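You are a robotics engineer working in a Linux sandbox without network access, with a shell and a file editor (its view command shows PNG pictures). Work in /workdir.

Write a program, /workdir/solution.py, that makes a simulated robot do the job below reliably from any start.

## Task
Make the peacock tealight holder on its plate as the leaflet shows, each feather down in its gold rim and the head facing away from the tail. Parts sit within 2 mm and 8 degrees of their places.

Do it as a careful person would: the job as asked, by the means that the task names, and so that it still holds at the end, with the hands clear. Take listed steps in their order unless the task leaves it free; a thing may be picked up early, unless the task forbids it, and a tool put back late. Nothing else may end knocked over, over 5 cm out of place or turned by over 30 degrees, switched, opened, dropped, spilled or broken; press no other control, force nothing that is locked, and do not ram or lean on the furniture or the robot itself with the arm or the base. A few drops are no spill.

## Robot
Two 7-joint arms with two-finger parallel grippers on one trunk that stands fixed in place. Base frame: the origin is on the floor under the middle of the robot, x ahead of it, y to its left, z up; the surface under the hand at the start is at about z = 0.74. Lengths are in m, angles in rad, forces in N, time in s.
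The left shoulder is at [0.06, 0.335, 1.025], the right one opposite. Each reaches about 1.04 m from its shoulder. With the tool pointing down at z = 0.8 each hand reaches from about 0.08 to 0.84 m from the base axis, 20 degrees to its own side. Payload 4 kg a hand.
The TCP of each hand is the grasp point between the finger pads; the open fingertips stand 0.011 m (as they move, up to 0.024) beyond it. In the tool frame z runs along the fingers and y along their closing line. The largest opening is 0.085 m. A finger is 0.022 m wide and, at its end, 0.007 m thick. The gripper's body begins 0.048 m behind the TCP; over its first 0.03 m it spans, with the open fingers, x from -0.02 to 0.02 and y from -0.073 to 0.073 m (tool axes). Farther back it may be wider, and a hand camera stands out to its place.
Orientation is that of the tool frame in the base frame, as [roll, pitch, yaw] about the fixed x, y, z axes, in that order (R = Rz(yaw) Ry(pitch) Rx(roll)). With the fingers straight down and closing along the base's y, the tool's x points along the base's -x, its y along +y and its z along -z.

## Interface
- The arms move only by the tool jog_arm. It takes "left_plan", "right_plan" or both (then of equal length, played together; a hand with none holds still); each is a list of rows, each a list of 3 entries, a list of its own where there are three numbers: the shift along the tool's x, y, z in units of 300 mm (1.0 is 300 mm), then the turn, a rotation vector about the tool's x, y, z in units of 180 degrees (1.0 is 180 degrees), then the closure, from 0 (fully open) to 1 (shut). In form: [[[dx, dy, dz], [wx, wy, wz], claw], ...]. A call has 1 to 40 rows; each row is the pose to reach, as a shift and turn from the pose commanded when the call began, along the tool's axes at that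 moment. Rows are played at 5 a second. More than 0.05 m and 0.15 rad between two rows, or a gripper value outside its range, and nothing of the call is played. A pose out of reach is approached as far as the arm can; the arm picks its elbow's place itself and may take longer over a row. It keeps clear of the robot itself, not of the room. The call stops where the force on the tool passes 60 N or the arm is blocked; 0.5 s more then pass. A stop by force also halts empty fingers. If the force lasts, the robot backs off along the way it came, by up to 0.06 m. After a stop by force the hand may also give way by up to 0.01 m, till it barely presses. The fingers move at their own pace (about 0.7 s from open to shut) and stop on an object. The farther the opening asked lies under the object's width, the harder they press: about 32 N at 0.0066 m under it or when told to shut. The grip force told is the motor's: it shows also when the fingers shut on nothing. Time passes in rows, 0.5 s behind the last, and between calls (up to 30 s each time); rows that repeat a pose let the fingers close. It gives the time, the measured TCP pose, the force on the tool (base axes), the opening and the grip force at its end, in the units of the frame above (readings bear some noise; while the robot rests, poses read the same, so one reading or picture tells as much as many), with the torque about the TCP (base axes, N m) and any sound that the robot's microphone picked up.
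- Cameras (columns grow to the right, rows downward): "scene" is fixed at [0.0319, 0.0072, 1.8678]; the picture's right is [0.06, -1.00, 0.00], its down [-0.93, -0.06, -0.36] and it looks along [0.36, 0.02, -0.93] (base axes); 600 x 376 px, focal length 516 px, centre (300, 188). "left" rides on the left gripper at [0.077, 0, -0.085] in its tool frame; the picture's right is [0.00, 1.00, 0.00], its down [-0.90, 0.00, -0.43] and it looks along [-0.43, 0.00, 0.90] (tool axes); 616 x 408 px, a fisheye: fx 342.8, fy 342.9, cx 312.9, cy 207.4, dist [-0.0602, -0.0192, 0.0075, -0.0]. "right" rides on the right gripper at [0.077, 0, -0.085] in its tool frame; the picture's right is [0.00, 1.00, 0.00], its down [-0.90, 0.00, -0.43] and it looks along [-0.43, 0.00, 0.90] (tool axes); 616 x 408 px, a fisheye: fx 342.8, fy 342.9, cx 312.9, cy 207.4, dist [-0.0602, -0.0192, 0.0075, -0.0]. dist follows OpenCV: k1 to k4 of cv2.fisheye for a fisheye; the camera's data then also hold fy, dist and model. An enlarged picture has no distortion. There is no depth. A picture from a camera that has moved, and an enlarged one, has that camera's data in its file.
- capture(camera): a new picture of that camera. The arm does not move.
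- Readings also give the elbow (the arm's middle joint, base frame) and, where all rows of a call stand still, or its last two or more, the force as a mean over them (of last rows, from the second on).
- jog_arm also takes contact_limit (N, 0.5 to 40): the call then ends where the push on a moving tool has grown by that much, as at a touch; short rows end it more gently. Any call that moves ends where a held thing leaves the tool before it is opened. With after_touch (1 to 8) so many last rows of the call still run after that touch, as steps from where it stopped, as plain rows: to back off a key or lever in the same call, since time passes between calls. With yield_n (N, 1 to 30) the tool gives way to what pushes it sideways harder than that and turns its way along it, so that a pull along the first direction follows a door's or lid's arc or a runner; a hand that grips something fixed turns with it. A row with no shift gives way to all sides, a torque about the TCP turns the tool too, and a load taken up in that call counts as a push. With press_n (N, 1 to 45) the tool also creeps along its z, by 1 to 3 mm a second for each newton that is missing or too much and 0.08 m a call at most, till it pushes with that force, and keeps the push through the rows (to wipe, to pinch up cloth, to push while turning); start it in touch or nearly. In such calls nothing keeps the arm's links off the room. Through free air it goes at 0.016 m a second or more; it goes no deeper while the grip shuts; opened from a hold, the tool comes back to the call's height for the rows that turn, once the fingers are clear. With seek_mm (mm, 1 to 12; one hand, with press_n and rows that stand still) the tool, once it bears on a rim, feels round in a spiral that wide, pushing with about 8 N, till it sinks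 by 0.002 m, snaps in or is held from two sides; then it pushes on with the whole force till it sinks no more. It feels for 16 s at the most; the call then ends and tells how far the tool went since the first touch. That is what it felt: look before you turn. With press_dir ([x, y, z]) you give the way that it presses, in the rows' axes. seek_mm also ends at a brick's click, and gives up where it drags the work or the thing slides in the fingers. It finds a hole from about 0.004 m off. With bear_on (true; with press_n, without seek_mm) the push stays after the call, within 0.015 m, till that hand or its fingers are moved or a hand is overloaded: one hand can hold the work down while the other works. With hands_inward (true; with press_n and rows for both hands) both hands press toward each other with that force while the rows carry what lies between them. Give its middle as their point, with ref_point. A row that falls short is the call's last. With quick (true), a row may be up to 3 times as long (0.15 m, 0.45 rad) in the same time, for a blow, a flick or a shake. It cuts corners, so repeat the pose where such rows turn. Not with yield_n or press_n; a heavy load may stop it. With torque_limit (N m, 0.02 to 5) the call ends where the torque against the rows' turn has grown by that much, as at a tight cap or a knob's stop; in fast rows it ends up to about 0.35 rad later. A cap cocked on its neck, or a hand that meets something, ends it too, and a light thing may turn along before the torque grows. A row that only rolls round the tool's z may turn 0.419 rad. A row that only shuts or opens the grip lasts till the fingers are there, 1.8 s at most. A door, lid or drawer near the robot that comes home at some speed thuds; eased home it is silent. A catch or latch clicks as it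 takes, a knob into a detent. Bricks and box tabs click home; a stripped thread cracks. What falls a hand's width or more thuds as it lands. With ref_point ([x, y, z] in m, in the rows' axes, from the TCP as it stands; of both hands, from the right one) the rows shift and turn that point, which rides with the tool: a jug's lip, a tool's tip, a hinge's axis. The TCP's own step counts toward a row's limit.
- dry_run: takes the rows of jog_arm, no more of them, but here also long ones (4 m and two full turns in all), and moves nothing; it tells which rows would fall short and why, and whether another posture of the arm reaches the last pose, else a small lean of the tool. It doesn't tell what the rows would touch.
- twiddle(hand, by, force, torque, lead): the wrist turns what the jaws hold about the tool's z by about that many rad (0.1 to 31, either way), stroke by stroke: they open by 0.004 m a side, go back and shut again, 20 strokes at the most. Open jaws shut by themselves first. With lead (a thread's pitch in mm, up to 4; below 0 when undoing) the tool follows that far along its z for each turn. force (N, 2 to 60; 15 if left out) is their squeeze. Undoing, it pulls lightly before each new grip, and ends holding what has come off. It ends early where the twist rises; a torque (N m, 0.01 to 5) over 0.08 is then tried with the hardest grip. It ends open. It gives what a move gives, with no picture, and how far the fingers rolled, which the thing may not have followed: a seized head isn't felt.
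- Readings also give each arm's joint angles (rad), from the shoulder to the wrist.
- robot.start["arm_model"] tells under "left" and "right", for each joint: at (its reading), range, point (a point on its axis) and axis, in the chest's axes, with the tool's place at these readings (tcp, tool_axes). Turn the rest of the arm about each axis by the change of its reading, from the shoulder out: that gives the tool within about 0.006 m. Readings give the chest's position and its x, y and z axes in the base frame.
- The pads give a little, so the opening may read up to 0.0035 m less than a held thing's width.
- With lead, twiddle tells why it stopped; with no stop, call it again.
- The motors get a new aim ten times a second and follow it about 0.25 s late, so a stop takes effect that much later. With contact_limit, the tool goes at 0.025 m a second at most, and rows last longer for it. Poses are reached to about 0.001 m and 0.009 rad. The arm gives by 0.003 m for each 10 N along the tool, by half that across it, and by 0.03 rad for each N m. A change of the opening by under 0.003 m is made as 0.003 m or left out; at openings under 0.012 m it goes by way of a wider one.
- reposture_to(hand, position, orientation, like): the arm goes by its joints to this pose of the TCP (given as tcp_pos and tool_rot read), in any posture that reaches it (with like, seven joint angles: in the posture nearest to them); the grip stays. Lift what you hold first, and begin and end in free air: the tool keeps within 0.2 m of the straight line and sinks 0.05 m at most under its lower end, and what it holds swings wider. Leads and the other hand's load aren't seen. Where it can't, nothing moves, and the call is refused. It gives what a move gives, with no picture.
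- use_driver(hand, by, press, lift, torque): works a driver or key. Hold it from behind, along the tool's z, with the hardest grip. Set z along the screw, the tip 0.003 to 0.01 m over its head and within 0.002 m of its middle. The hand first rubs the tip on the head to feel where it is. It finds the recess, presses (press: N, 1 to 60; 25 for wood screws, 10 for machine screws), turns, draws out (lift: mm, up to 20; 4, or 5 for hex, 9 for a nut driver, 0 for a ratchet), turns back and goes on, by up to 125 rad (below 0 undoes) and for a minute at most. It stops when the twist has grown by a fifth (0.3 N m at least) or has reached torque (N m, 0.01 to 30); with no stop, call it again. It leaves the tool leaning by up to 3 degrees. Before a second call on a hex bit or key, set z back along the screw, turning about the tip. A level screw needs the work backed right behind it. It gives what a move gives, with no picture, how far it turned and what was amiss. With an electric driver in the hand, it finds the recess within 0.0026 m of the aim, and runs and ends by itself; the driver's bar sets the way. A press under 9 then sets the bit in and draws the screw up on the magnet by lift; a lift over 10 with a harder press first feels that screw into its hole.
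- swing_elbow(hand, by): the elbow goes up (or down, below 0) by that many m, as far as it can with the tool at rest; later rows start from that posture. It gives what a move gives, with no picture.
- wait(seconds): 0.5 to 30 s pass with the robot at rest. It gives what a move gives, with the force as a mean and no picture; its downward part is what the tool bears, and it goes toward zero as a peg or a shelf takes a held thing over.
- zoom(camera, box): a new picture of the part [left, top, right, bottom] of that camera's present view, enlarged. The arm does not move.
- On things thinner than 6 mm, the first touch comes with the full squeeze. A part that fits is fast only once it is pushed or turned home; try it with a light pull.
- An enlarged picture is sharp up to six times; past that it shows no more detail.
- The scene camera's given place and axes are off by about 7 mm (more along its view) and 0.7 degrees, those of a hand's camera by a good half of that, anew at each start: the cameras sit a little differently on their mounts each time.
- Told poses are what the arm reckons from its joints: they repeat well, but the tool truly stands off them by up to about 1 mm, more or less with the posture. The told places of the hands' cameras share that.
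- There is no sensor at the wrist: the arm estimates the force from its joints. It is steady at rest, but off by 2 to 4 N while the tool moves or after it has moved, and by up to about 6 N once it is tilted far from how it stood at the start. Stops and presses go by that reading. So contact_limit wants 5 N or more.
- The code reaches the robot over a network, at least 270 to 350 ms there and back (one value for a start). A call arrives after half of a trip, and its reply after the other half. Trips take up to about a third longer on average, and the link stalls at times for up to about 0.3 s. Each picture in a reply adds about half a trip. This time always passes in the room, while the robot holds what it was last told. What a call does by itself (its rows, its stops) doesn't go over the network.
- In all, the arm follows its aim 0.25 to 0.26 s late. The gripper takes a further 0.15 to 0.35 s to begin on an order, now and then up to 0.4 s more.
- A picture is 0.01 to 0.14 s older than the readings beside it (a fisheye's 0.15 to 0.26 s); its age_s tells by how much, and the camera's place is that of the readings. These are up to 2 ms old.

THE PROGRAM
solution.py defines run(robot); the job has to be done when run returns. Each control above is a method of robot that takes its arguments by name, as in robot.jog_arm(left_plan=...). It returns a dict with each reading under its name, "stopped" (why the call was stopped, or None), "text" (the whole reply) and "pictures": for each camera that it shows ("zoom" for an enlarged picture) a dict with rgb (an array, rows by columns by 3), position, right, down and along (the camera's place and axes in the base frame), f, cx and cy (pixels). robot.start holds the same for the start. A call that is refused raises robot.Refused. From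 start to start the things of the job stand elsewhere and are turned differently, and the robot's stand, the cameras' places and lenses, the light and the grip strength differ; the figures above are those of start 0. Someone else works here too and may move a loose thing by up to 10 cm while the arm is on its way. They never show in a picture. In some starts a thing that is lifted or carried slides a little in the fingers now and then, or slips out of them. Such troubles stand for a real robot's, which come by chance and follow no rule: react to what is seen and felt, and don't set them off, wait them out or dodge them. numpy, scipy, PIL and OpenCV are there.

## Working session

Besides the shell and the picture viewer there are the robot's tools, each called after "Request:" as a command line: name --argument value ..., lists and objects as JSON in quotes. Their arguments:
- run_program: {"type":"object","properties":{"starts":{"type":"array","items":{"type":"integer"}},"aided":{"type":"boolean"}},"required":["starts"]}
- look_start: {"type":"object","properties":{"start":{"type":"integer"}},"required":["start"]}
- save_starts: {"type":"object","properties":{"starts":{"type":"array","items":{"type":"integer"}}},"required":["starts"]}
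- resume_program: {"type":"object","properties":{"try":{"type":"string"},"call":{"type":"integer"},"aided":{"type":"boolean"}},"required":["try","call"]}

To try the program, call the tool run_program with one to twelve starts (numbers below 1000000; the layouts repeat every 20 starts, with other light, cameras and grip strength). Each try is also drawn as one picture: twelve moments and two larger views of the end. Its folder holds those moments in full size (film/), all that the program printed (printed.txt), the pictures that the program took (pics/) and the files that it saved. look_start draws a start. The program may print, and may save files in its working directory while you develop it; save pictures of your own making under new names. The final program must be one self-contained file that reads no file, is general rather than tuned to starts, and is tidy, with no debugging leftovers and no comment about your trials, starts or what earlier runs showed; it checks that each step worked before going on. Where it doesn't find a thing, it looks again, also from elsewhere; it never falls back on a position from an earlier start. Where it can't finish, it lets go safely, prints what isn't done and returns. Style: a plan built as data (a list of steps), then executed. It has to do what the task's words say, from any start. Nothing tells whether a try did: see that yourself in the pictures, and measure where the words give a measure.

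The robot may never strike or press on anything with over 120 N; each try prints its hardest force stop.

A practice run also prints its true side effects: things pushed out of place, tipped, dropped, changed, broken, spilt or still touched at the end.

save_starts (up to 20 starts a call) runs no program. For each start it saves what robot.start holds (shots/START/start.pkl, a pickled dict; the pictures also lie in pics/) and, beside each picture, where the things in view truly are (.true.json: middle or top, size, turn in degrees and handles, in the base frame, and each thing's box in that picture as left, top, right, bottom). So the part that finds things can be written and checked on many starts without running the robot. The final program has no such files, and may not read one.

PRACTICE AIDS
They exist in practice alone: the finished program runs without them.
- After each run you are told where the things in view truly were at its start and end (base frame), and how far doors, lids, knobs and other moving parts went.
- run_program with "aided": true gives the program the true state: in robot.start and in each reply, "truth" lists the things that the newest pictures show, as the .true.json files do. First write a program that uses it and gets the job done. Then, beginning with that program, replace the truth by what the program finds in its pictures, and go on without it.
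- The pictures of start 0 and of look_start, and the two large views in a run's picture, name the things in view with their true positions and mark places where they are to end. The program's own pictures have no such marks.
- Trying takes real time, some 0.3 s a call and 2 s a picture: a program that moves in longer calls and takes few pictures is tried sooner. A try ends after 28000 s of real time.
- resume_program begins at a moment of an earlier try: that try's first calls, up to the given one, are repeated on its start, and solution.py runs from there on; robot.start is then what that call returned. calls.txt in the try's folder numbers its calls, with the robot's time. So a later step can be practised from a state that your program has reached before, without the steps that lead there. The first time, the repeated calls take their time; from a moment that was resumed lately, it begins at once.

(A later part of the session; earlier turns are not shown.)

```bash
cd /workdir; cat src/60_grasp.py src/70_plan.py src/90_run.py
```

```text
# ---------------------------------------------------------------- grasps

DRAG_OPENING = 3 * MM
LEANS = np.array([50, 43, 35, 20, 0]) * DEG     # how far the tool may lean to lay a part down, the best first


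@dataclass
class Grasp:
    hold: Hold
    tool: np.ndarray        # the tool's pose in the part's frame
    settled: np.ndarray     # the same once the fingers have squared the part up
    gap: float              # between each open pad and the part
    cost: float
    seats: bool             # whether it is meant to seat the part, or only to move it


@dataclass
class Load:
    """What a hand holds."""
    kind: Kind
    grasp: Grasp
    pose: np.ndarray        # in the tool frame, as last seen
    taken: np.ndarray = None    # the same, as the fingers closed

    def clearance(self, relief, tool):
        return clearance(relief, tool, self.grasp.hold.width, self.kind.gaps[-1])


def clearance(relief, tool, width, gap):
    """How far the hand, with the fingers anywhere between open and closed, stays clear of things."""
    return min(relief.gap(moved(tool, finger_points(width, gap)), NEAR),
               relief.gap(moved(tool, hand_points(width + 2 * gap)), WIDE) - 2 * MM)


def standoff(kind, grasp):
    """How far the tool draws back from a grasp to be clear of the part."""
    return fingertip(grasp.hold.width) - moved(inv(grasp.tool), kind.body)[:, 2].min() + 18 * MM


def laid(held, limit):
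    """The tool's turn that has its part as nearly upright as a lean within the limit allows."""
    back = unit(np.cross(held[:3, 2], -UP)) * max(lean(held) - limit, 0)
    return pose(spin(back) @ held[:3, :3])


def pinches(kind, hold, frame):
    """Where the tool, turned as the frame, may stand on the hold without snagging, and over how many mm its pads bear there."""
    tips = lattice(np.arange(-6, 7, 3), (0,), np.arange(-8, 12.1, 1)) * MM
    line, body = (moved(inv(frame), points) - tips[:, None] for points in (hold.line, kind.body))
    bearing = ((np.abs(line[..., 0]) < PAD_HALF_WIDTH - 2 * MM) & (line[..., 2] < -0.4 * MM)).sum(1)
    x, y, z = np.abs(body[..., 0]), np.abs(body[..., 1]) - hold.width / 2, body[..., 2]
    snags = (x < 13 * MM) & (z < 0) & (1.5 * MM < y) & (y < 25 * MM)
    snags |= (x < 22 * MM) & ((z < -36 * MM) & (y > -4 * MM) | (z < -43 * MM - fingertip(hold.width)))
    usable = np.isfinite(looseness(bearing)) & ~snags.any(1)
    return tips[usable] - (0, 0, fingertip(hold.width)), bearing[usable]


def looseness(bearing):
    """What it costs to have the pads bear over only so many mm."""
    return np.where(bearing >= 4, 1.5 * np.maximum(6 - bearing, 0) - 0.3 * np.minimum(bearing, 9), np.inf)


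def tightness(gaps, least, ample):
    """What it costs to pass things so closely."""
    return np.where(gaps > least, 2 * np.maximum(ample - gaps, 0) / MM, np.inf)


def grasps(thing, holds, seat, relief, tried):
    """The grasps on a thing where it lies, cheapest first: those that can seat it, and those that can move it.

    A grasp costs more from a direction that has been tried on it more than once.
    """
    kind, seating, moving = thing.kind, [], []
    for hold, side, pitch in product(holds, (1, -1), swings(10)):
        y = side * hold.axis
        z = spin(y * pitch) @ unit(hold.line[0] - hold.line[-1])
        frame = pose(np.c_[np.cross(y, z), y, z], hold.line.mean(0))
        if lean(thing.pose @ frame) > 66 * DEG:
            continue
        places, bearing = pinches(kind, hold, frame)
        if not len(places):
            continue
        costs = (hold.cost + hold.fussy * abs(pitch) / DEG + np.abs(places[:, 0]) / (4 * MM)
                 + lean(thing.pose @ frame) / (30 * DEG))
        fingers = finger_points(hold.width, kind.gaps[-1]) + places[:, None]
        up = laid(frame, LEANS[0])[2, :3]
        fall = (moved(inv(frame), kind.body) @ up).min() - (fingers @ up).min(1)
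        toppling = max(lean(frame) - 45 * DEG, 0) / (2 * DEG) + tightness(-fall, -np.inf, 1 * MM)
        uses = [(moving, lean(frame) / (30 * DEG) + toppling)]
        glancing = angle_between(moved(frame, CAMERA[:3, 3] - UP * 0.02), UP)
        if holds is kind.holds and lean(frame) < 52 * DEG and glancing < 62 * DEG:
            gaps = relief.gap(moved(seat @ frame, fingers), NEAR)
            uses.append((seating, (lean(frame) + max(glancing - 40 * DEG, 0)) / (8 * DEG) + tightness(gaps, 0.9 * MM, 1.5 * MM)))
        for (narrowing, gap), roll in product(enumerate(kind.gaps), np.array([0, 12, -12]) * DEG):
            rolled = frame @ turn("x", roll)
            gaps = relief.gap(moved(thing.pose @ rolled, finger_points(hold.width, gap) + places[:, None]), NEAR)
            repeats = sum(angle_between((thing.pose @ rolled)[:3, 2], way) < 7 * DEG for way in tried)
            picking = (costs + 3 * narrowing + abs(roll) / (4 * DEG) + 3 * max(repeats - 1, 0)
                       + tightness(gaps, 0.8 * MM, 2.5 * MM) + looseness(bearing - abs(roll) * hold.width / 2 / MM))
            for found, extra in uses:
                best = (picking + extra).argmin()
                if np.isfinite(picking[best] + extra[best]):
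                    place = shift(*places[best])
                    found.append(Grasp(hold, rolled @ place, frame @ place, gap, picking[best] + extra[best], found is seating))
    return [sorted(found, key=lambda grasp: grasp.cost) for found in (seating, moving)]


def can_pick(arm, thing, grasp, relief):
    tool, back = thing.pose @ grasp.tool, standoff(thing.kind, grasp)
    return (all(clearance(relief, backed(tool, part), grasp.hold.width, grasp.gap) > 0.5 * MM for part in np.linspace(0, back, 5))
            and all(map(arm.chain.reaches, (tool, backed(tool, back), raised(tool, 0.03)))))


def tips_on(tool, point):
    """The tool, turned as it is, with the lowest of its closed fingertips on the point."""
    tips = moved(tool, finger_points(DRAG_OPENING, 0))
    return shift(*point - tips[tips[:, 2] < tips[:, 2].min() + 1 * MM].mean(0)) @ tool


def dragging_poses(arm, thing, world):
    """The tool's poses on top of a hemmed-in or distant part, before and after drawing it into the open; or None."""
    relief, body = world.relief(thing), moved(thing.pose, thing.kind.body)
    top = np.r_[thing.place[:2], body[:, 2].max()]
    home = unit((arm.chain.shoulder - top) * (1, 1, 0))

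    def is_free(way):
        return (all(relief.gap(body + way * share, 0) > -2.5 * MM for share in (0.25, 0.5, 0.75, 1))
                and moved(inv(world.mat), thing.place + way)[0] > -MAT_HALF[0] - TABLE_BEFORE_MAT + 12 * MM)

    def merit(way):
        room = sum(relief.gap(body + way, margin) > -2.5 * MM for margin in np.arange(2, 26, 2) * MM)
        return room + unit(way) @ home * (span(top - arm.chain.shoulder) > 0.7)

    for slant, way in product((0, 20 * DEG, 35 * DEG), sorted(filter(is_free, circle(0.025, n=16)), key=merit, reverse=True)):
        turns = [pose(spin(np.cross(UP, home) * slant)) @ tool_down(top, heading(arm.aim[:3, 0]) + swing) for swing in swings(15)]
        tools = (tips_on(turned, top + way * share) for share in (0, 0.15, 0.3) for turned in turns)
        options = ([tool, shift(*way) @ tool, raised(tool, 0.02)] for tool in tools)
        poses = handiest(arm, (poses for poses in options
                               if all(clearance(relief, T, DRAG_OPENING, 0) > 2.5 * MM for T in poses)))
        if poses:
            return poses[:2]
    return None


def toppling_poses(arm, thing, world):
    """The tool's poses before and after pushing a feather from its flank onto its back; None without level felt to fall on."""
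    relief, body = world.relief(thing), moved(thing.pose, thing.kind.body)
    way, height = unit(-thing.pose[:3, 2] * (1, 1, 0)), np.ptp(thing.kind.body[:, 1])
    if (any(world.ground(thing.place + way * far) != world.felt for far in (-10 * MM, height + 15 * MM))
            or any(relief.gap(body + way * height * share, 0) < -2.5 * MM for share in (0.25, 0.5, 0.75, 1))):
        return None
    face = np.r_[moved(thing.pose, 2 * thing.kind.middle * UP)[:2], world.felt + height - 3 * MM + fingertip(DRAG_OPENING)]
    ends = [face + way * (far - DRAG_OPENING / 2 - PAD_THICKNESS) for far in (-3 * MM, height / 2 + 6 * MM)]
    options = ([tool_down(end, heading(way) + side) for end in ends] for side in (np.pi / 2, -np.pi / 2))
    return handiest(arm, (poses for poses in options if all(clearance(relief, T, DRAG_OPENING, 0) > 0.5 * MM for T in poses)))


def nudging_poses(arm, thing, plate, relief):
    """The tool's poses over the high side of a bangle that has caught on the post, and after pressing that side down."""
    top = moved(thing.pose, thing.kind.body)[:, 2].max() + 1 * MM
    high = unit(-thing.pose[:3, 2] * (1, 1, 0))
    ends = (np.r_[thing.place[:2], top] + 27 * MM * high, plate[:3, 3] + UP * (POST_TOP + 1.5 * MM) + 30 * MM * high)
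    options = ([tool_down(end + UP * fingertip(DRAG_OPENING), heading(high) + swing) for end in ends] for swing in swings(45))
    return handiest(arm, (poses for poses in options if all(clearance(relief, T, DRAG_OPENING, 0) > 0 for T in poses)))


def seating_pose(arm, load, seat, relief, least=0.5 * MM):
    """A clear pose of the tool that has its load in the seat, or None; round parts may be turned any way."""
    turns = [0.0]
    if load.kind.form == "round":
        turns = heading(arm.aim[:3, 0]) - heading((seat @ inv(load.pose))[:3, 0]) + swings(15)
    tools = (seat @ turn("z", angle) @ inv(load.pose) for angle in turns)
    poses = handiest(arm, ([tool, raised(tool, 0.06)] for tool in tools if load.clearance(relief, tool) > least))
    return poses[0] if poses else None


def free_spots(world, kind, near):
    """Spots on the felt with room for a part and the hand, the best first."""
    relief, inset = world.relief(), MAT_HALF - kind.radius - 12 * MM
    spots = moved(world.mat, lattice(*[np.arange(-half, half, 0.01) for half in inset], (0,)))
    room = sum((relief.gap(spots[:, None], kind.radius + margin) > -1 * MM) for margin in np.array([2, 8, 14, 20, 30, 40]) * MM)
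    edge = (inset - np.abs(moved(inv(world.mat), spots)[:, :2])).min(1)
    costs = np.linalg.norm(spots - near, axis=1) - 0.07 * room - 3 * np.minimum(edge, 0.04)
    chosen = []
    for spot in spots[room > 0][np.argsort(costs[room > 0])]:
        if all(span(spot - other) > 0.05 for other in chosen):
            chosen.append(spot)
    return chosen


def drawn_aside(tool):
    """The tool moved level toward where it leans, from under a part that it has let go."""
    return pose(None, unit(-tool[:3, 2] * (1, 1, 0)) * 0.022) @ tool


def laying_pose(arm, spots, relief):
    """A clear pose of the tool that has its load on one of the spots, as nearly upright as can be; or None."""
    load, held = arm.load, inv(arm.load.pose)
    fingers = finger_points(load.grasp.hold.width, load.kind.gaps[-1])
    for limit, spot in product(dict.fromkeys(np.minimum(LEANS, lean(held))), spots):
        leaning = laid(held, limit)
        part = moved(leaning @ load.pose, load.kind.body)
        lowest = min(part[:, 2].min(), moved(leaning, fingers)[:, 2].min() - 0.7 * MM)
        leaning = shift(*-part.mean(0)[:2], -lowest) @ leaning
        tools = (shift(*spot) @ turn("z", angle) @ leaning
                 for angle in heading(arm.aim[:3, 0]) - heading(leaning[:3, 0]) + swings(30))
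        options = ([tool, drawn_aside(tool), raised(tool, 0.04)] for tool in tools)
        poses = handiest(arm, (poses for poses in options if all(load.clearance(relief, T) > 0.5 * MM for T in poses)))
        if poses:
            return poses[0]
    return None


# ---------------------------------------------------------------- the plan

@dataclass(frozen=True, eq=False)
class Slot:
    """One step of the leaflet: a part and its place, in the plate's frame."""
    kind: Kind
    where: str
    seat: np.ndarray
    entry: float                # the height of the edge that the part has to pass
    drop: float = 0.0           # how far above its seat the fingers have to let it go
    holder: "Slot" = None       # the part that it stands in

    def __str__(self):
        return f"{self.kind.name} {self.where}"

    def holds(self, T):
        """Whether a part at this pose, in the plate's frame, sits in its place."""
        off = inv(self.seat) @ T
        askew = 0.0 if self.kind.form == "round" else abs(heading(off[:3, 0]))
        middle = moved(off, self.kind.middle) - self.kind.middle
        return (span(middle[:2]) < 1.8 * MM and -2.5 * MM < middle[2] < 1.8 * MM
                and angle_between(off[:3, 2], UP) < 5.5 * DEG and askew < 6 * DEG)


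CUP_SLOT = Slot(CUP, "in the post", shift(z=POST_FLOOR), POST_TOP)
PLAN = [
    *[Slot(GREEN, f"in inner rim {n + 1}", INNER_RIMS[n], RIM_TOP) for n in range(5)],
    *[Slot(TEAL, f"in outer rim {n + 1}", OUTER_RIMS[n], RIM_TOP) for n in (0, 2, 4, 6)],
    *[Slot(BLUE, f"in outer rim {n + 1}", OUTER_RIMS[n], RIM_TOP) for n in (1, 3, 5)],
    *[Slot(kind, f"number {n + 1} on the post", shift(z=10 * n * MM), POST_TOP, POST_TOP + (1.5 - 10 * n) * MM)
      for n, kind in enumerate((PURPLE_BANGLE, GOLD_BANGLE, PURPLE_BANGLE))],
    CUP_SLOT,
    Slot(TEALIGHT, "in the cup", shift(z=POST_FLOOR + CUP_FLOOR), POST_FLOOR + CUP_HEIGHT, holder=CUP_SLOT),
    Slot(HEAD, "in its socket", SOCKET, SOCKET_TOP),
]


def persist(action, what):
    """Tries an action a few times; says whether it went through."""
    for _ in range(3):
        try:
            action()
            return True
        except SETBACKS as trouble:
            print(f"{what}: {trouble}")
    return False


def execute(builder, plan):
    """Works on the first step that is not done, until a last look finds all of them done."""
    seated, attempts = builder.world.seated, dict.fromkeys(plan, 0)
    while len(seated) < len(plan):
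        slot = next(slot for slot in plan if slot not in seated)
        attempts[slot] += 1
        if attempts[slot] > ATTEMPTS:
            return
        try:
            builder.attempt(slot)
        except SETBACKS as trouble:
            print(f"{slot}: {trouble}")
            persist(builder.free_hands, "letting go")
        if len(seated) == len(plan):
            persist(builder.review, "the last look")


def run(robot):
    builder = Builder(robot)
    if persist(builder.get_ready, "the survey"):
        execute(builder, PLAN)
    for arm in builder.by_turn():
        persist(lambda: builder.park(arm), "parking")
    undone = [str(slot) for slot in PLAN if slot not in builder.world.seated]
    print("Not done: " + "; ".join(undone) if undone else "The peacock tealight holder is finished.")
```

```bash
cd /workdir; cat src/00_top.py src/40_arm.py src/55_route.py
```

```text
"""Builds the peacock tealight holder with two arms and their hand cameras.

The program surveys the table, calibrates each hand camera on the plate and on its own
fingers, and then works through PLAN. Every part goes through the same loop until a
picture shows it seated: find it, choose a grasp, lift it, measure it in the fingers, and
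either put it in its place or lay it down so that the next grasp is a better one.
"""
from collections import defaultdict
from dataclasses import dataclass, field
from functools import cached_property
from itertools import product

import cv2
import numpy as np
from scipy.optimize import least_squares
from scipy.spatial import ConvexHull
from scipy.spatial.transform import Rotation

MM = 0.001
DEG = np.pi / 180
UP = np.array([0.0, 0.0, 1.0])


class Trouble(Exception):
    """An attempt did not work out; the step looks again and tries anew."""


SETBACKS = (Trouble, ValueError, cv2.error)     # the last two come from pictures that yield no usable geometry


# ---------------------------------------------------------------- the arms

class Chain:
    """Kinematics of one arm, from the model in robot.start."""

    def __init__(self, start, side):
        model = start["arm_model"][side]
        chest = pose(np.array(start["chest axes"]).T, start["chest position"])
        self.zero = np.array(model["at"])
        self.limits = np.array(model["range"])
        self.points = moved(chest, model["point"])
        self.axes = unit(np.array(model["axis"]) @ chest[:3, :3].T)
        self.tool = chest @ pose(Rotation.from_matrix(np.array(model["tool_axes"]).T).as_matrix(), model["tcp"])
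        self.shoulder, self.pole = self.points[1], moved(chest, (-0.05, 0, 0))
        self.wall = -0.6        # the y of the wall on the robot's right; a cautious guess until the table has been seen
        self.shunned = []       # postures that the robot lately failed to get to

    def skeleton(self, joints):
        """The tool's pose, and a point and the direction of each joint's axis."""
        T, points, axes = np.eye(4), np.empty((7, 3)), np.empty((7, 3))
        for i, (point, axis) in enumerate(zip(self.points, self.axes)):
            points[i], axes[i] = T[:3, :3] @ point + T[:3, 3], T[:3, :3] @ axis
            rotation = spin(axis * (joints[i] - self.zero[i]))
            T = T @ pose(rotation, point - rotation @ point)
        return T @ self.tool, points, axes

    def forward(self, joints):
        """The tool's pose and the Jacobian."""
        T, points, axes = self.skeleton(joints)
        return T, np.vstack([np.cross(axes, T[:3, 3] - points).T, axes.T])

    def room(self, joints):
        """The spare room between the links and the wall, the other arm, the camera's pole and their own shoulder."""
        T, points, _ = self.skeleton(joints)
        hand = np.linspace(points[5], backed(T, 0.08)[:3, 3], 4)[:, :2]
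        links = np.vstack([np.linspace(points[1], points[3], 6)[:, :2], np.linspace(points[3], points[5], 7)[:, :2], hand])
        uprights = ((links, self.shoulder[:2] * (1, -1), 0.2), (links, self.pole[:2], 0.15), (hand, self.shoulder[:2], 0.18))
        return min(links[:, 1].min() - self.wall - 0.065,
                   *(np.linalg.norm(part - upright, axis=1).min() - needed for part, upright, needed in uprights))

    def converge(self, joints, goal):
        joints = joints.copy()
        for _ in range(30):
            T, jacobian = self.forward(joints)
            error = np.r_[goal[:3, 3] - T[:3, 3], cv2.Rodrigues(goal[:3, :3] @ T[:3, :3].T)[0].ravel()]
            if span(error) < 1e-4:
                return (joints + np.pi) % (2 * np.pi) - np.pi
            jacobian[:, 2] = 0
            step = jacobian.T @ np.linalg.solve(jacobian @ jacobian.T + 1e-4 * np.eye(6), error)
            joints += step * min(1.0, 0.5 / np.abs(step).max())
        return None

    def allows(self, joints, least_room=0.0):
        """Whether a posture keeps off the joints' limits and the robot itself."""
        within = ((joints > self.limits[:, 0] + 0.05) & (joints < self.limits[:, 1] - 0.05)).all() and joints[3] > 0.25
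        return bool(within and self.room(joints) > least_room)

    def reaches(self, goal):
        """Whether the pose has a posture that is worth trying."""
        joints = self.solve(goal)
        return joints is not None and all(np.abs(joints - other).max() > 0.25 for other in self.shunned[-4:])

    def solve(self, goal):
        """An elbow-up posture for the pose, away from joint limits, singularities and the robot itself, or None."""
        wrist = moved(goal, [0, 0, -0.31]) - self.shoulder
        if not 0.29 < span(wrist) < 0.725:
            return None
        for swivel in (0.0, 0.35, -0.35, 0.7, -0.7):
            joints = np.array([0.0, 0.6, swivel, 1.5, 0.0, 1.1, 0.0])
            T = self.forward(joints)[0]
            bearing = heading(wrist) - heading(T[:3, 3] - self.shoulder)
            joints[0] = ((bearing + np.pi) % (2 * np.pi) - np.pi) * np.sign(self.axes[0, 2])
            T, jacobian = self.forward(joints)
            joints[6] = heading(T[:3, :3].T @ goal[:3, 0]) * np.sign(jacobian[3:, 6] @ T[:3, 2])
            joints = self.converge(joints, goal)
            if joints is None:
                continue
            slack = np.minimum(joints - self.limits[:, 0], self.limits[:, 1] - joints)
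            if slack.min() > 0.12 and slack[6] > 0.2 and joints[3] > 0.35 and joints[5] > 0.3 and abs(joints[4]) < 2.0:
                if self.room(joints) > 0:
                    return joints
        return None


class Arm:
    """One arm with its gripper and hand camera."""

    def __init__(self, robot, side):
        self.robot, self.side = robot, side
        self.chain = Chain(robot.start, side)
        self.lens = Lens()
        self.closure = 0.0
        self.load = None
        self.snags = 0          # how many ways in a row it could not follow
        self.bias = np.zeros(3)     # from where the tool reads to where its camera's place puts it
        self.read(robot.start)
        self.aim = self.tcp

    def read(self, reply):
        told = {name[len(self.side) + 1:]: value for name, value in reply.items() if name.startswith(self.side + "_")}
        self.tcp = pose(Rotation.from_euler("xyz", told["tool_rot"]).as_matrix(), told["tcp_pos"] + self.bias)
        self.joints = np.array(told["joint angles"])
        self.opening = told["gripper_width"]
        self.squeeze = told["gripper_force"]
        self.stopped = reply["stopped"]

    def arrive(self, reply, goal):
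        """Takes in a move's reply; says whether the move ran to its end."""
        self.read(reply)
        done = not self.stopped and span(self.tcp[:3, 3] - goal[:3, 3]) < 6 * MM
        self.aim = goal if done else self.tcp
        return done

    def hop(self, goal, joints, splits=2):
        """Goes by the joints to the pose, in the posture given; a refused move is tried in halves."""
        try:
            reply = self.robot.reposture_to(
                hand=self.side, position=(goal[:3, 3] - self.bias).tolist(), like=joints.tolist(),
                orientation=Rotation.from_matrix(goal[:3, :3]).as_euler("xyz").tolist())
        except self.robot.Refused as refusal:
            if not splits:
                raise Trouble(f"the {self.side} arm cannot go there: {refusal}") from None
            middle = (self.joints + joints) / 2
            return self.hop(self.chain.forward(middle)[0], middle, splits - 1) and self.hop(goal, joints, splits - 1)
        return self.arrive(reply, goal)

    def glide(self, goal, pace=0.03, rest=0, **options):
        """Goes in a straight line to the pose, in rows no longer than pace."""
        way = untwist(inv(self.aim) @ goal)
        count = int(np.clip(np.ceil(max(span(way[:3]) / pace, span(way[3:]) / 0.1)), 1, 40 - rest))
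        shares = np.r_[np.arange(1, count + 1) / count, np.ones(rest)]
        rows = [[(way[:3] * s / 0.3).tolist(), (way[3:] * s / np.pi).tolist(), self.closure] for s in shares]
        try:
            reply = self.robot.jog_arm(**{self.side + "_plan": rows}, **options)
        except self.robot.Refused as refusal:
            raise Trouble(f"the {self.side} arm cannot go there: {refusal}") from None
        return self.arrive(reply, goal)

    def raise_elbow(self):
        try:
            self.read(self.robot.swing_elbow(hand=self.side, by=0.2))
        except self.robot.Refused as refusal:
            raise Trouble(f"the {self.side} elbow cannot be raised: {refusal}") from None

    def set_opening(self, opening, rest=1):
        closure = float(np.clip(1 - opening / FULL_OPENING, 0, 1))
        if closure != self.closure:
            self.closure = closure
            self.glide(self.aim, rest=rest)

    @property
    def gripping(self):
        """Whether the fingers, which are never told to shut fully, press on something."""
        return self.squeeze > 1.0

    def settle(self):
        """Lets the fingers come to rest, on a part or at the opening that they were told."""
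        for _ in range(3):
            self.glide(self.aim, rest=2)
            if self.gripping or self.opening < (1 - self.closure) * FULL_OPENING + 2 * MM:
                return

    def extent(self):
        """Points on the hand and on what it holds, in the tool frame."""
        load = [moved(self.load.pose, self.load.kind.body)] if self.load else []
        return np.vstack([hand_points(self.opening), finger_points(self.opening, 0)] + load)

    def look(self, point=None, radius=0.0):
        """A picture of the ball of that radius round the point, or a wide one."""
        box, distance = WIDE_BOX, 1.06 * (moved(self.aim, CAMERA[:3, 3])[2] - TABLE_GUESS)
        if point is not None:
            q = moved(inv(self.aim @ CAMERA @ self.lens.mount), point)
            off = np.arctan2(span(q[:2]), q[2])
            middle = np.array([313, 207]) + 343 * off * (1 - 0.06 * off ** 2 - 0.02 * off ** 4) * unit(q[:2])
            middle = np.clip(middle, 20, (596, 388))
            half = max(343 * np.arctan2(radius, span(q)), 35)
            box, distance = np.clip(np.r_[middle - half, middle + half], 0, (616, 408, 616, 408)), q[2]
        reply = self.robot.zoom(camera=self.side, box=[int(v) for v in box])
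        view = View(reply["pictures"]["zoom"], self.lens, self.opening, distance)
        error = view.tool[:3, 3] - self.tcp[:3, 3]
        self.bias, self.aim, self.tcp = self.bias + error, shift(*error) @ self.aim, shift(*error) @ self.tcp
        return view


# ---------------------------------------------------------------- ways through the air

NEAR, WIDE, FAR = 1 * MM, 7 * MM, 18 * MM       # margins for the fingers, the rest of the hand, and travel
HEADROOM = 15 * MM


def legs(chain, start, goal, depth=0):
    """Splits a move by the joints till it keeps near the straight line; gives its stops and the poses passed."""
    count = int(np.abs(goal - start).max() / 0.04) + 5
    passed = np.array([chain.forward(joints)[0] for joints in np.linspace(start, goal, count)])
    ends = passed[[0, -1], :3, 3]
    strays = np.linalg.norm(passed[:, :3, 3] - np.linspace(*ends, count), axis=1).max() > 0.14
    if not strays and passed[:, 2, 3].min() > ends[:, 2].min() - 0.015:
        return [goal], passed
    middle = chain.converge((start + goal) / 2, pose(passed[count // 2, :3, :3], ends.mean(0)))
    if depth > 2 or middle is None or not chain.allows(middle, -0.03):
        return None
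    halves = [legs(chain, start, middle, depth + 1), legs(chain, middle, goal, depth + 1)]
    return None if None in halves else (halves[0][0] + halves[1][0], np.concatenate([halves[0][1], halves[1][1]]))


def swept(poses, points):
    return np.einsum("nij,pj->npi", poses[:, :3, :3], points) + poses[:, None, :3, 3]


def exits(arm, T, joints, relief):
    """Poses in free air that lie a straight glide from T, each with its distance and posture."""
    points, found = arm.extent(), []
    home = unit((arm.chain.shoulder - T[:3, 3]) * (1, 1, 0))
    least = min(relief.gap(moved(T, points), WIDE), 5 * MM) - 1 * MM
    room = min(arm.chain.room(joints), 0) - 0.025
    ways = np.roll(unit(np.array([UP, UP + home, UP + (1, 0, 0), UP - home, 0.3 * UP + home])), -arm.snags, 0)
    for distance in (0.0, 0.02, 0.045, 0.08, 0.13, 0.2, 0.29):
        for way in ways:
            glide = np.array([pose(None, way * part) @ T for part in np.linspace(0, distance, int(distance / 0.01) + 1)])
            if relief.gap(moved(glide[-1], points), FAR) < HEADROOM or relief.gap(swept(glide, points), WIDE).min() < least:
                continue
            posture = arm.chain.converge(joints, glide[-1]) if distance else joints
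            if not distance or posture is not None and arm.chain.allows(posture, room) and np.abs(posture - joints).max() < 1.3:
                found.append((distance, glide[-1], posture))
                break
    return found


def route(arm, goal, relief):
    """The lowest clear way to a pose: a list of poses, each with its posture, or with None for a glide."""
    posture = arm.chain.solve(goal)
    if posture is None:
        raise Trouble(f"a pose is out of the {arm.side} arm's reach")
    pairs = product(exits(arm, arm.aim, arm.joints, relief), exits(arm, goal, posture, relief))
    for (rise, start, first), (fall, end, last) in sorted(pairs, key=lambda pair: pair[0][0] + pair[1][0]):
        way = legs(arm.chain, first, last)
        if way and relief.gap(swept(way[1], arm.extent()), FAR).min() > HEADROOM - 5 * MM:
            hops = [(arm.chain.forward(joints)[0], joints) for joints in way[0][:-1]] + [(end, last)]
            return [(start, None)] * (rise > 0) + hops + [(goal, None)] * (fall > 0)
    raise Trouble(f"no clear way was found for the {arm.side} arm")


def swings(step):
    """Turns about the vertical, the smallest first."""
    return np.array(sorted(range(step - 180, 181, step), key=abs)) * DEG


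def handiest(arm, options):
    """Of lists of poses, the first in reach without a long turn of the wrist, else the first in reach, else None."""
    fallback = None
    for poses in options:
        if all(map(arm.chain.reaches, poses)):
            if abs(arm.chain.solve(poses[0])[6] - arm.joints[6]) < 2.2:
                return poses
            fallback = fallback or poses
    return fallback


def viewpoint(point, side, tilt, slant, distance):
    """The tool's pose from which its camera sees the point, slanting off the tool's axis toward its x and y."""
    rotation = (tool_down((0, 0, 0), side) @ turn("y", tilt))[:3, :3]
    return pose(rotation, point + rotation @ (distance * unit(np.r_[slant, -1.0]) - CAMERA[:3, 3]))


def viewpoints(arm, point, slants, distance, relief, side=None, tilts=(0.0, 0.3, -0.3, 0.6, -0.6)):
    """One clear pose for each slant, with the camera as near as may be to a side (or to where it is); else None."""
    points, wanted = arm.extent(), heading(arm.aim[:3, 0]) if side is None else side
    for tilt in tilts:
        options = ([viewpoint(point, wanted + swing, tilt, slant, distance) for slant in slants] for swing in swings(30))
        options = (poses for poses in options if all(relief.gap(moved(T, points), FAR) > HEADROOM for T in poses))
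        poses = handiest(arm, options) if side is None else next(filter(None, (handiest(arm, [o]) for o in options)), None)
        if poses:
            return poses
    return None
```

```bash
cd /workdir/dev; cat replay.py; cat ed.py; cat trace.py; cat tw.sh; ls ../runs | tail -12
```

```text
"""replay(run, stop): runs the present program on a recorded try's replies."""
import sys, glob, os, pickle, cv2, numpy as np
def build(extra=()):
    src = ''.join(open(f).read() for f in sorted(glob.glob('/workdir/src/*.py'))) + open('/workdir/dev/trace.py').read() + ''.join(open(f).read() for f in extra)
    open('/workdir/dev/_all.py', 'w').write(src + '\nREPLAY = True\n')
    sys.path.insert(0, '/workdir/dev'); import _all
    return _all
class End(BaseException): pass
class Replay:
    class Refused(Exception): pass
    def __init__(s, run, stop=10**9):
        D = pickle.load(open(f'/workdir/runs/{run}/log.pkl', 'rb')); s.start, s.log, s.i, s.stop = D['start'], D['log'], 0, stop
        files = sorted(glob.glob(f'/workdir/runs/{run}/pics/*_zoom.png'), key=lambda f: int(os.path.basename(f).split('_')[0]))
        s.files = dict(zip([i for i, l in enumerate(s.log) if l[0] == 'zoom'], files))
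    def picture(s, i):
        return dict(s.log[i][2]['pictures']['zoom'], rgb=cv2.imread(s.files[i])[..., ::-1].copy())
    def __getattr__(s, name):
        def call(**k):
            if s.i >= min(s.stop, len(s.log)): raise End('end')
            n, kk, r = s.log[s.i]
            if n != name: raise End(f'diverged at {s.i}: {name} for {n}')
            if isinstance(r, str): s.i += 1; raise s.Refused(r)
            if n == 'zoom': r = dict(r, pictures={'zoom': s.picture(s.i)})
            s.i += 1
            return r
        return call
def sub(path, a, b, n=1):
    path='/workdir/src/'+path.removesuffix('.py')+'.py'
    s=open(path).read(); assert s.count(a)>=1,(path,a); open(path,'w').write(s.replace(a,b) if n==0 else s.replace(a,b,n))
def block(path, start, end, new):
    """replace from the line starting with `start` up to (not incl.) `end` (None: end of file)"""
    path='/workdir/src/'+path.removesuffix('.py')+'.py'
    s=open(path).read(); i=s.index(start); j=len(s) if end is None else s.index(end,i+len(start)); open(path,'w').write(s[:i]+new+s[j:])


# ---- development tracing (not part of the program)
import pickle, time, traceback, functools
np.set_printoptions(suppress=True, linewidth=220, precision=1)
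LOG, LINES, CLOCK = [], [], [0.0]
def rpy(T): return np.r_[T[:3,3]*1000,np.degrees(Rotation.from_matrix(T[:3,:3]).as_euler('xyz'))]
def say(*a): LINES.append(f"[{len(LOG):4d} {CLOCK[0]:6.0f}] "+' '.join(str(x) for x in a))
class Recorder:
    def __init__(s, robot): s.robot, s.start, s.Refused = robot, robot.start, robot.Refused
    def __getattr__(s, name):
        def call(**k):
            try: r = getattr(s.robot, name)(**k)
            except s.robot.Refused as e:
                LOG.append((name, k, str(e))); say('REFUSED', name, e); raise
            q = dict(r); q['pictures'] = {c: {a: b for a, b in p.items() if a != 'rgb'} for c, p in r.get('pictures', {}).items()}
            LOG.append((name, k, q)); CLOCK[0] = r.get('time', CLOCK[0])
            if r.get('stopped'): say('STOPPED', name, r['stopped'])
            return r
        return call
def wrap(owner, name, show):
    f = owner[name] if isinstance(owner, dict) else getattr(owner, name)
    @functools.wraps(f)
    def g(*a, **k):
        t0 = time.process_time()
        try: r = f(*a, **k)
        except Trouble as e:
            say(name, 'TROUBLE', e); raise
        try: m = show(r, *a, **k)
        except Exception as e: m = f'(trace error {e!r})'
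        if m is not None: say(name, m, '(%.1fs)' % (time.process_time()-t0) if time.process_time()-t0 > 3 else '')
        return r
    if isinstance(owner, dict): owner[name] = g
    else: setattr(owner, name, g)
def th(t): return None if t is None else f"{t.kind.name} {rpy(t.pose) if t.pose is not None else t.place*1000} s{t.support:.2f} n{t.sightings}"
def gr(g): return f"w{g.hold.width*1000:.0f} gap{g.gap*1000:.1f} lean{lean(g.settled)/DEG:.0f} cost{g.cost:.1f} {rpy(g.tool)}"
G = globals()
_align = align
LAST = []
def align(*a, **k):
    f = _align(*a, **k); LAST.append((a[3], f)); del LAST[:-6]; return f
def lastfit(i): s, f = LAST[i]; return f"s{f.support:.2f}/{f.expected} d{rpy(inv(s)@f.pose)}"
wrap(Builder, 'survey', lambda r, b, v: f"plate {rpy(b.world.plate)} mat {rpy(b.world.mat)} leaflet {rpy(b.world.leaflet)} grey {[a.lens.grey for a in b.arms]}\n" + '\n'.join('      '+th(t) for t in b.world.things))
wrap(G, 'calibrate', lambda r, lens, *a: f"{rpy(r[0])} misfit {r[1]:.1f} mount {untwist(lens.mount)*1000}")
wrap(Builder, 'examine', lambda r, b, t: f"{b.arm.side} {th(t)} -> {th(r)} " + (f"mid {r.place*1000} "+truth(r.place) if r else ''))
wrap(Builder, 'choose_grasp', lambda r, b, t, s, **k: f"{'IGNORING ' if k else ''}{r[0].side} {'seat' if r[1].seats else 'move'} {gr(r[1])} tool {rpy(t.pose@r[1].tool)}" if r[0] else 'none')
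wrap(Builder, 'drag', lambda r, b, t: th(t))
wrap(Builder, 'pick', lambda r, b, a, t, g: f"opening {a.opening*1000:.1f} F {a.squeeze} load {rpy(inv(a.load.pose))}")
def truth(p, T=np.eye(4)):
    r = LOG[-1][2] if LOG and not isinstance(LOG[-1][2], str) else {}
    ts = r.get('truth'); ts = ts.get('things') if isinstance(ts, dict) else ts
    if not ts: return ''
    t = min(ts, key=lambda t: span(np.array(t['centre'])-p)+('plate' in t['name']))
    return f"TRUE {t['name'][:12]} {moved(inv(T),t['centre'])*1000} yaw{t['yaw']-heading(T[:3,0])/DEG:.0f} tilt{t['tilt']}"
def ml(r, l, v, *a, **k):
    m = moved(r.pose, l.kind.middle)
    return f"s{r.support:.2f} d{(m-moved(l.taken,l.kind.middle))[:2]*1000} yaw{untwist(inv(l.taken)@r.pose)[5]/DEG:.1f} mid {m*1000} " + truth(moved(v.tool, m), v.tool)
wrap(G, 'measure_load', ml)
wrap(Builder, 'track_plate', lambda r, b, v, *a, **k: f"{r} {lastfit(-1)}" + (f" | {lastfit(-2)} GAP {span((LAST[-1][1].pose-LAST[-2][1].pose)[:3,3])*1000:.1f}" if len(v) > 1 else ''))
def lu(r, b, a, s, h): return f"{r} off {rpy(inv(b.target(s))@a.tcp@a.load.pose)} aim-tcp {(a.aim-a.tcp)[:3,3]*1000}"
wrap(Builder, 'line_up', lu)
wrap(Builder, 'insert', lambda r, b, a, s: f"{r} off {rpy(inv(b.target(s))@a.tcp@a.load.pose)}")
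wrap(Builder, 'topple', lambda r, b, t: f"{r} {th(t)}")
wrap(Builder, 'nudge', lambda r, b, t: th(t))
wrap(Builder, 'inspect', lambda r, b, s, t=None: f"{s}: {s in b.world.seated} " + (str(rpy(inv(b.world.plate@s.seat)@r.pose)) if r else 'NONE') + ' ' + ' '.join('%.2f' % f.support for _, f in LAST) + ' ' + truth(moved(b.seat(s), s.kind.middle), b.seat(s)))
wrap(Builder, 'clear_seat', lambda r, b, s, t: r or None)
wrap(Builder, 'lay_down', lambda r, b, a: th(b.world.things[-1]))
wrap(Builder, 'refind_plate', lambda r, b, a: rpy(b.world.plate))
wrap(Builder, 'review', lambda r, b: len(b.world.seated))
wrap(Builder, 'attempt', lambda r, b, s: f"==== {s} {s in b.world.seated}")
wrap(G, 'route', lambda r, a, g, rel: f"{a.side} {len(r)} legs" if len(r) > 3 else None)
_run = run
def run(robot):
    t0 = time.time()
    try: _run(Recorder(robot))
    except Exception:
        say(traceback.format_exc()); print(traceback.format_exc()[-1500:])
    finally:
        print('calls', len(LOG), 'sim', round(CLOCK[0]), 'cpu', round(time.process_time()), 'real', round(time.time()-t0))
        if 'REPLAY' not in G:
            st = dict(robot.start); st.pop('pictures', None)
            pickle.dump(dict(start=st, log=LOG), open('log.pkl', 'wb'))
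            open('trace.txt', 'w').write('\n'.join(LINES)+'\n')
#!/bin/bash
# tw.sh run from to [width]: all trace lines in a range of calls
grep -v "^      " /workdir/runs/$1/trace.txt | awk -F'[][ ]+' -v a=$2 -v b=$3 '$2>=a && $2<=b' | grep -v "insert TROUBLE\|attempt TROUBLE\|calibrate\|survey" | sed 's/  */ /g; s/small green feather/green/g; s/large \(teal\|blue\) feather/\1/g; s/examine \(\w*\).*->/ex \1/; s/measure_load/ml/; s/track_plate/tp/' | cut -c1-${4:-150}
044_start303
045_start303
046_start303
046_start306
046_start313
046_start316
047_start266
047_start271
047_start305
047_start306
047_start313
047_start316
```

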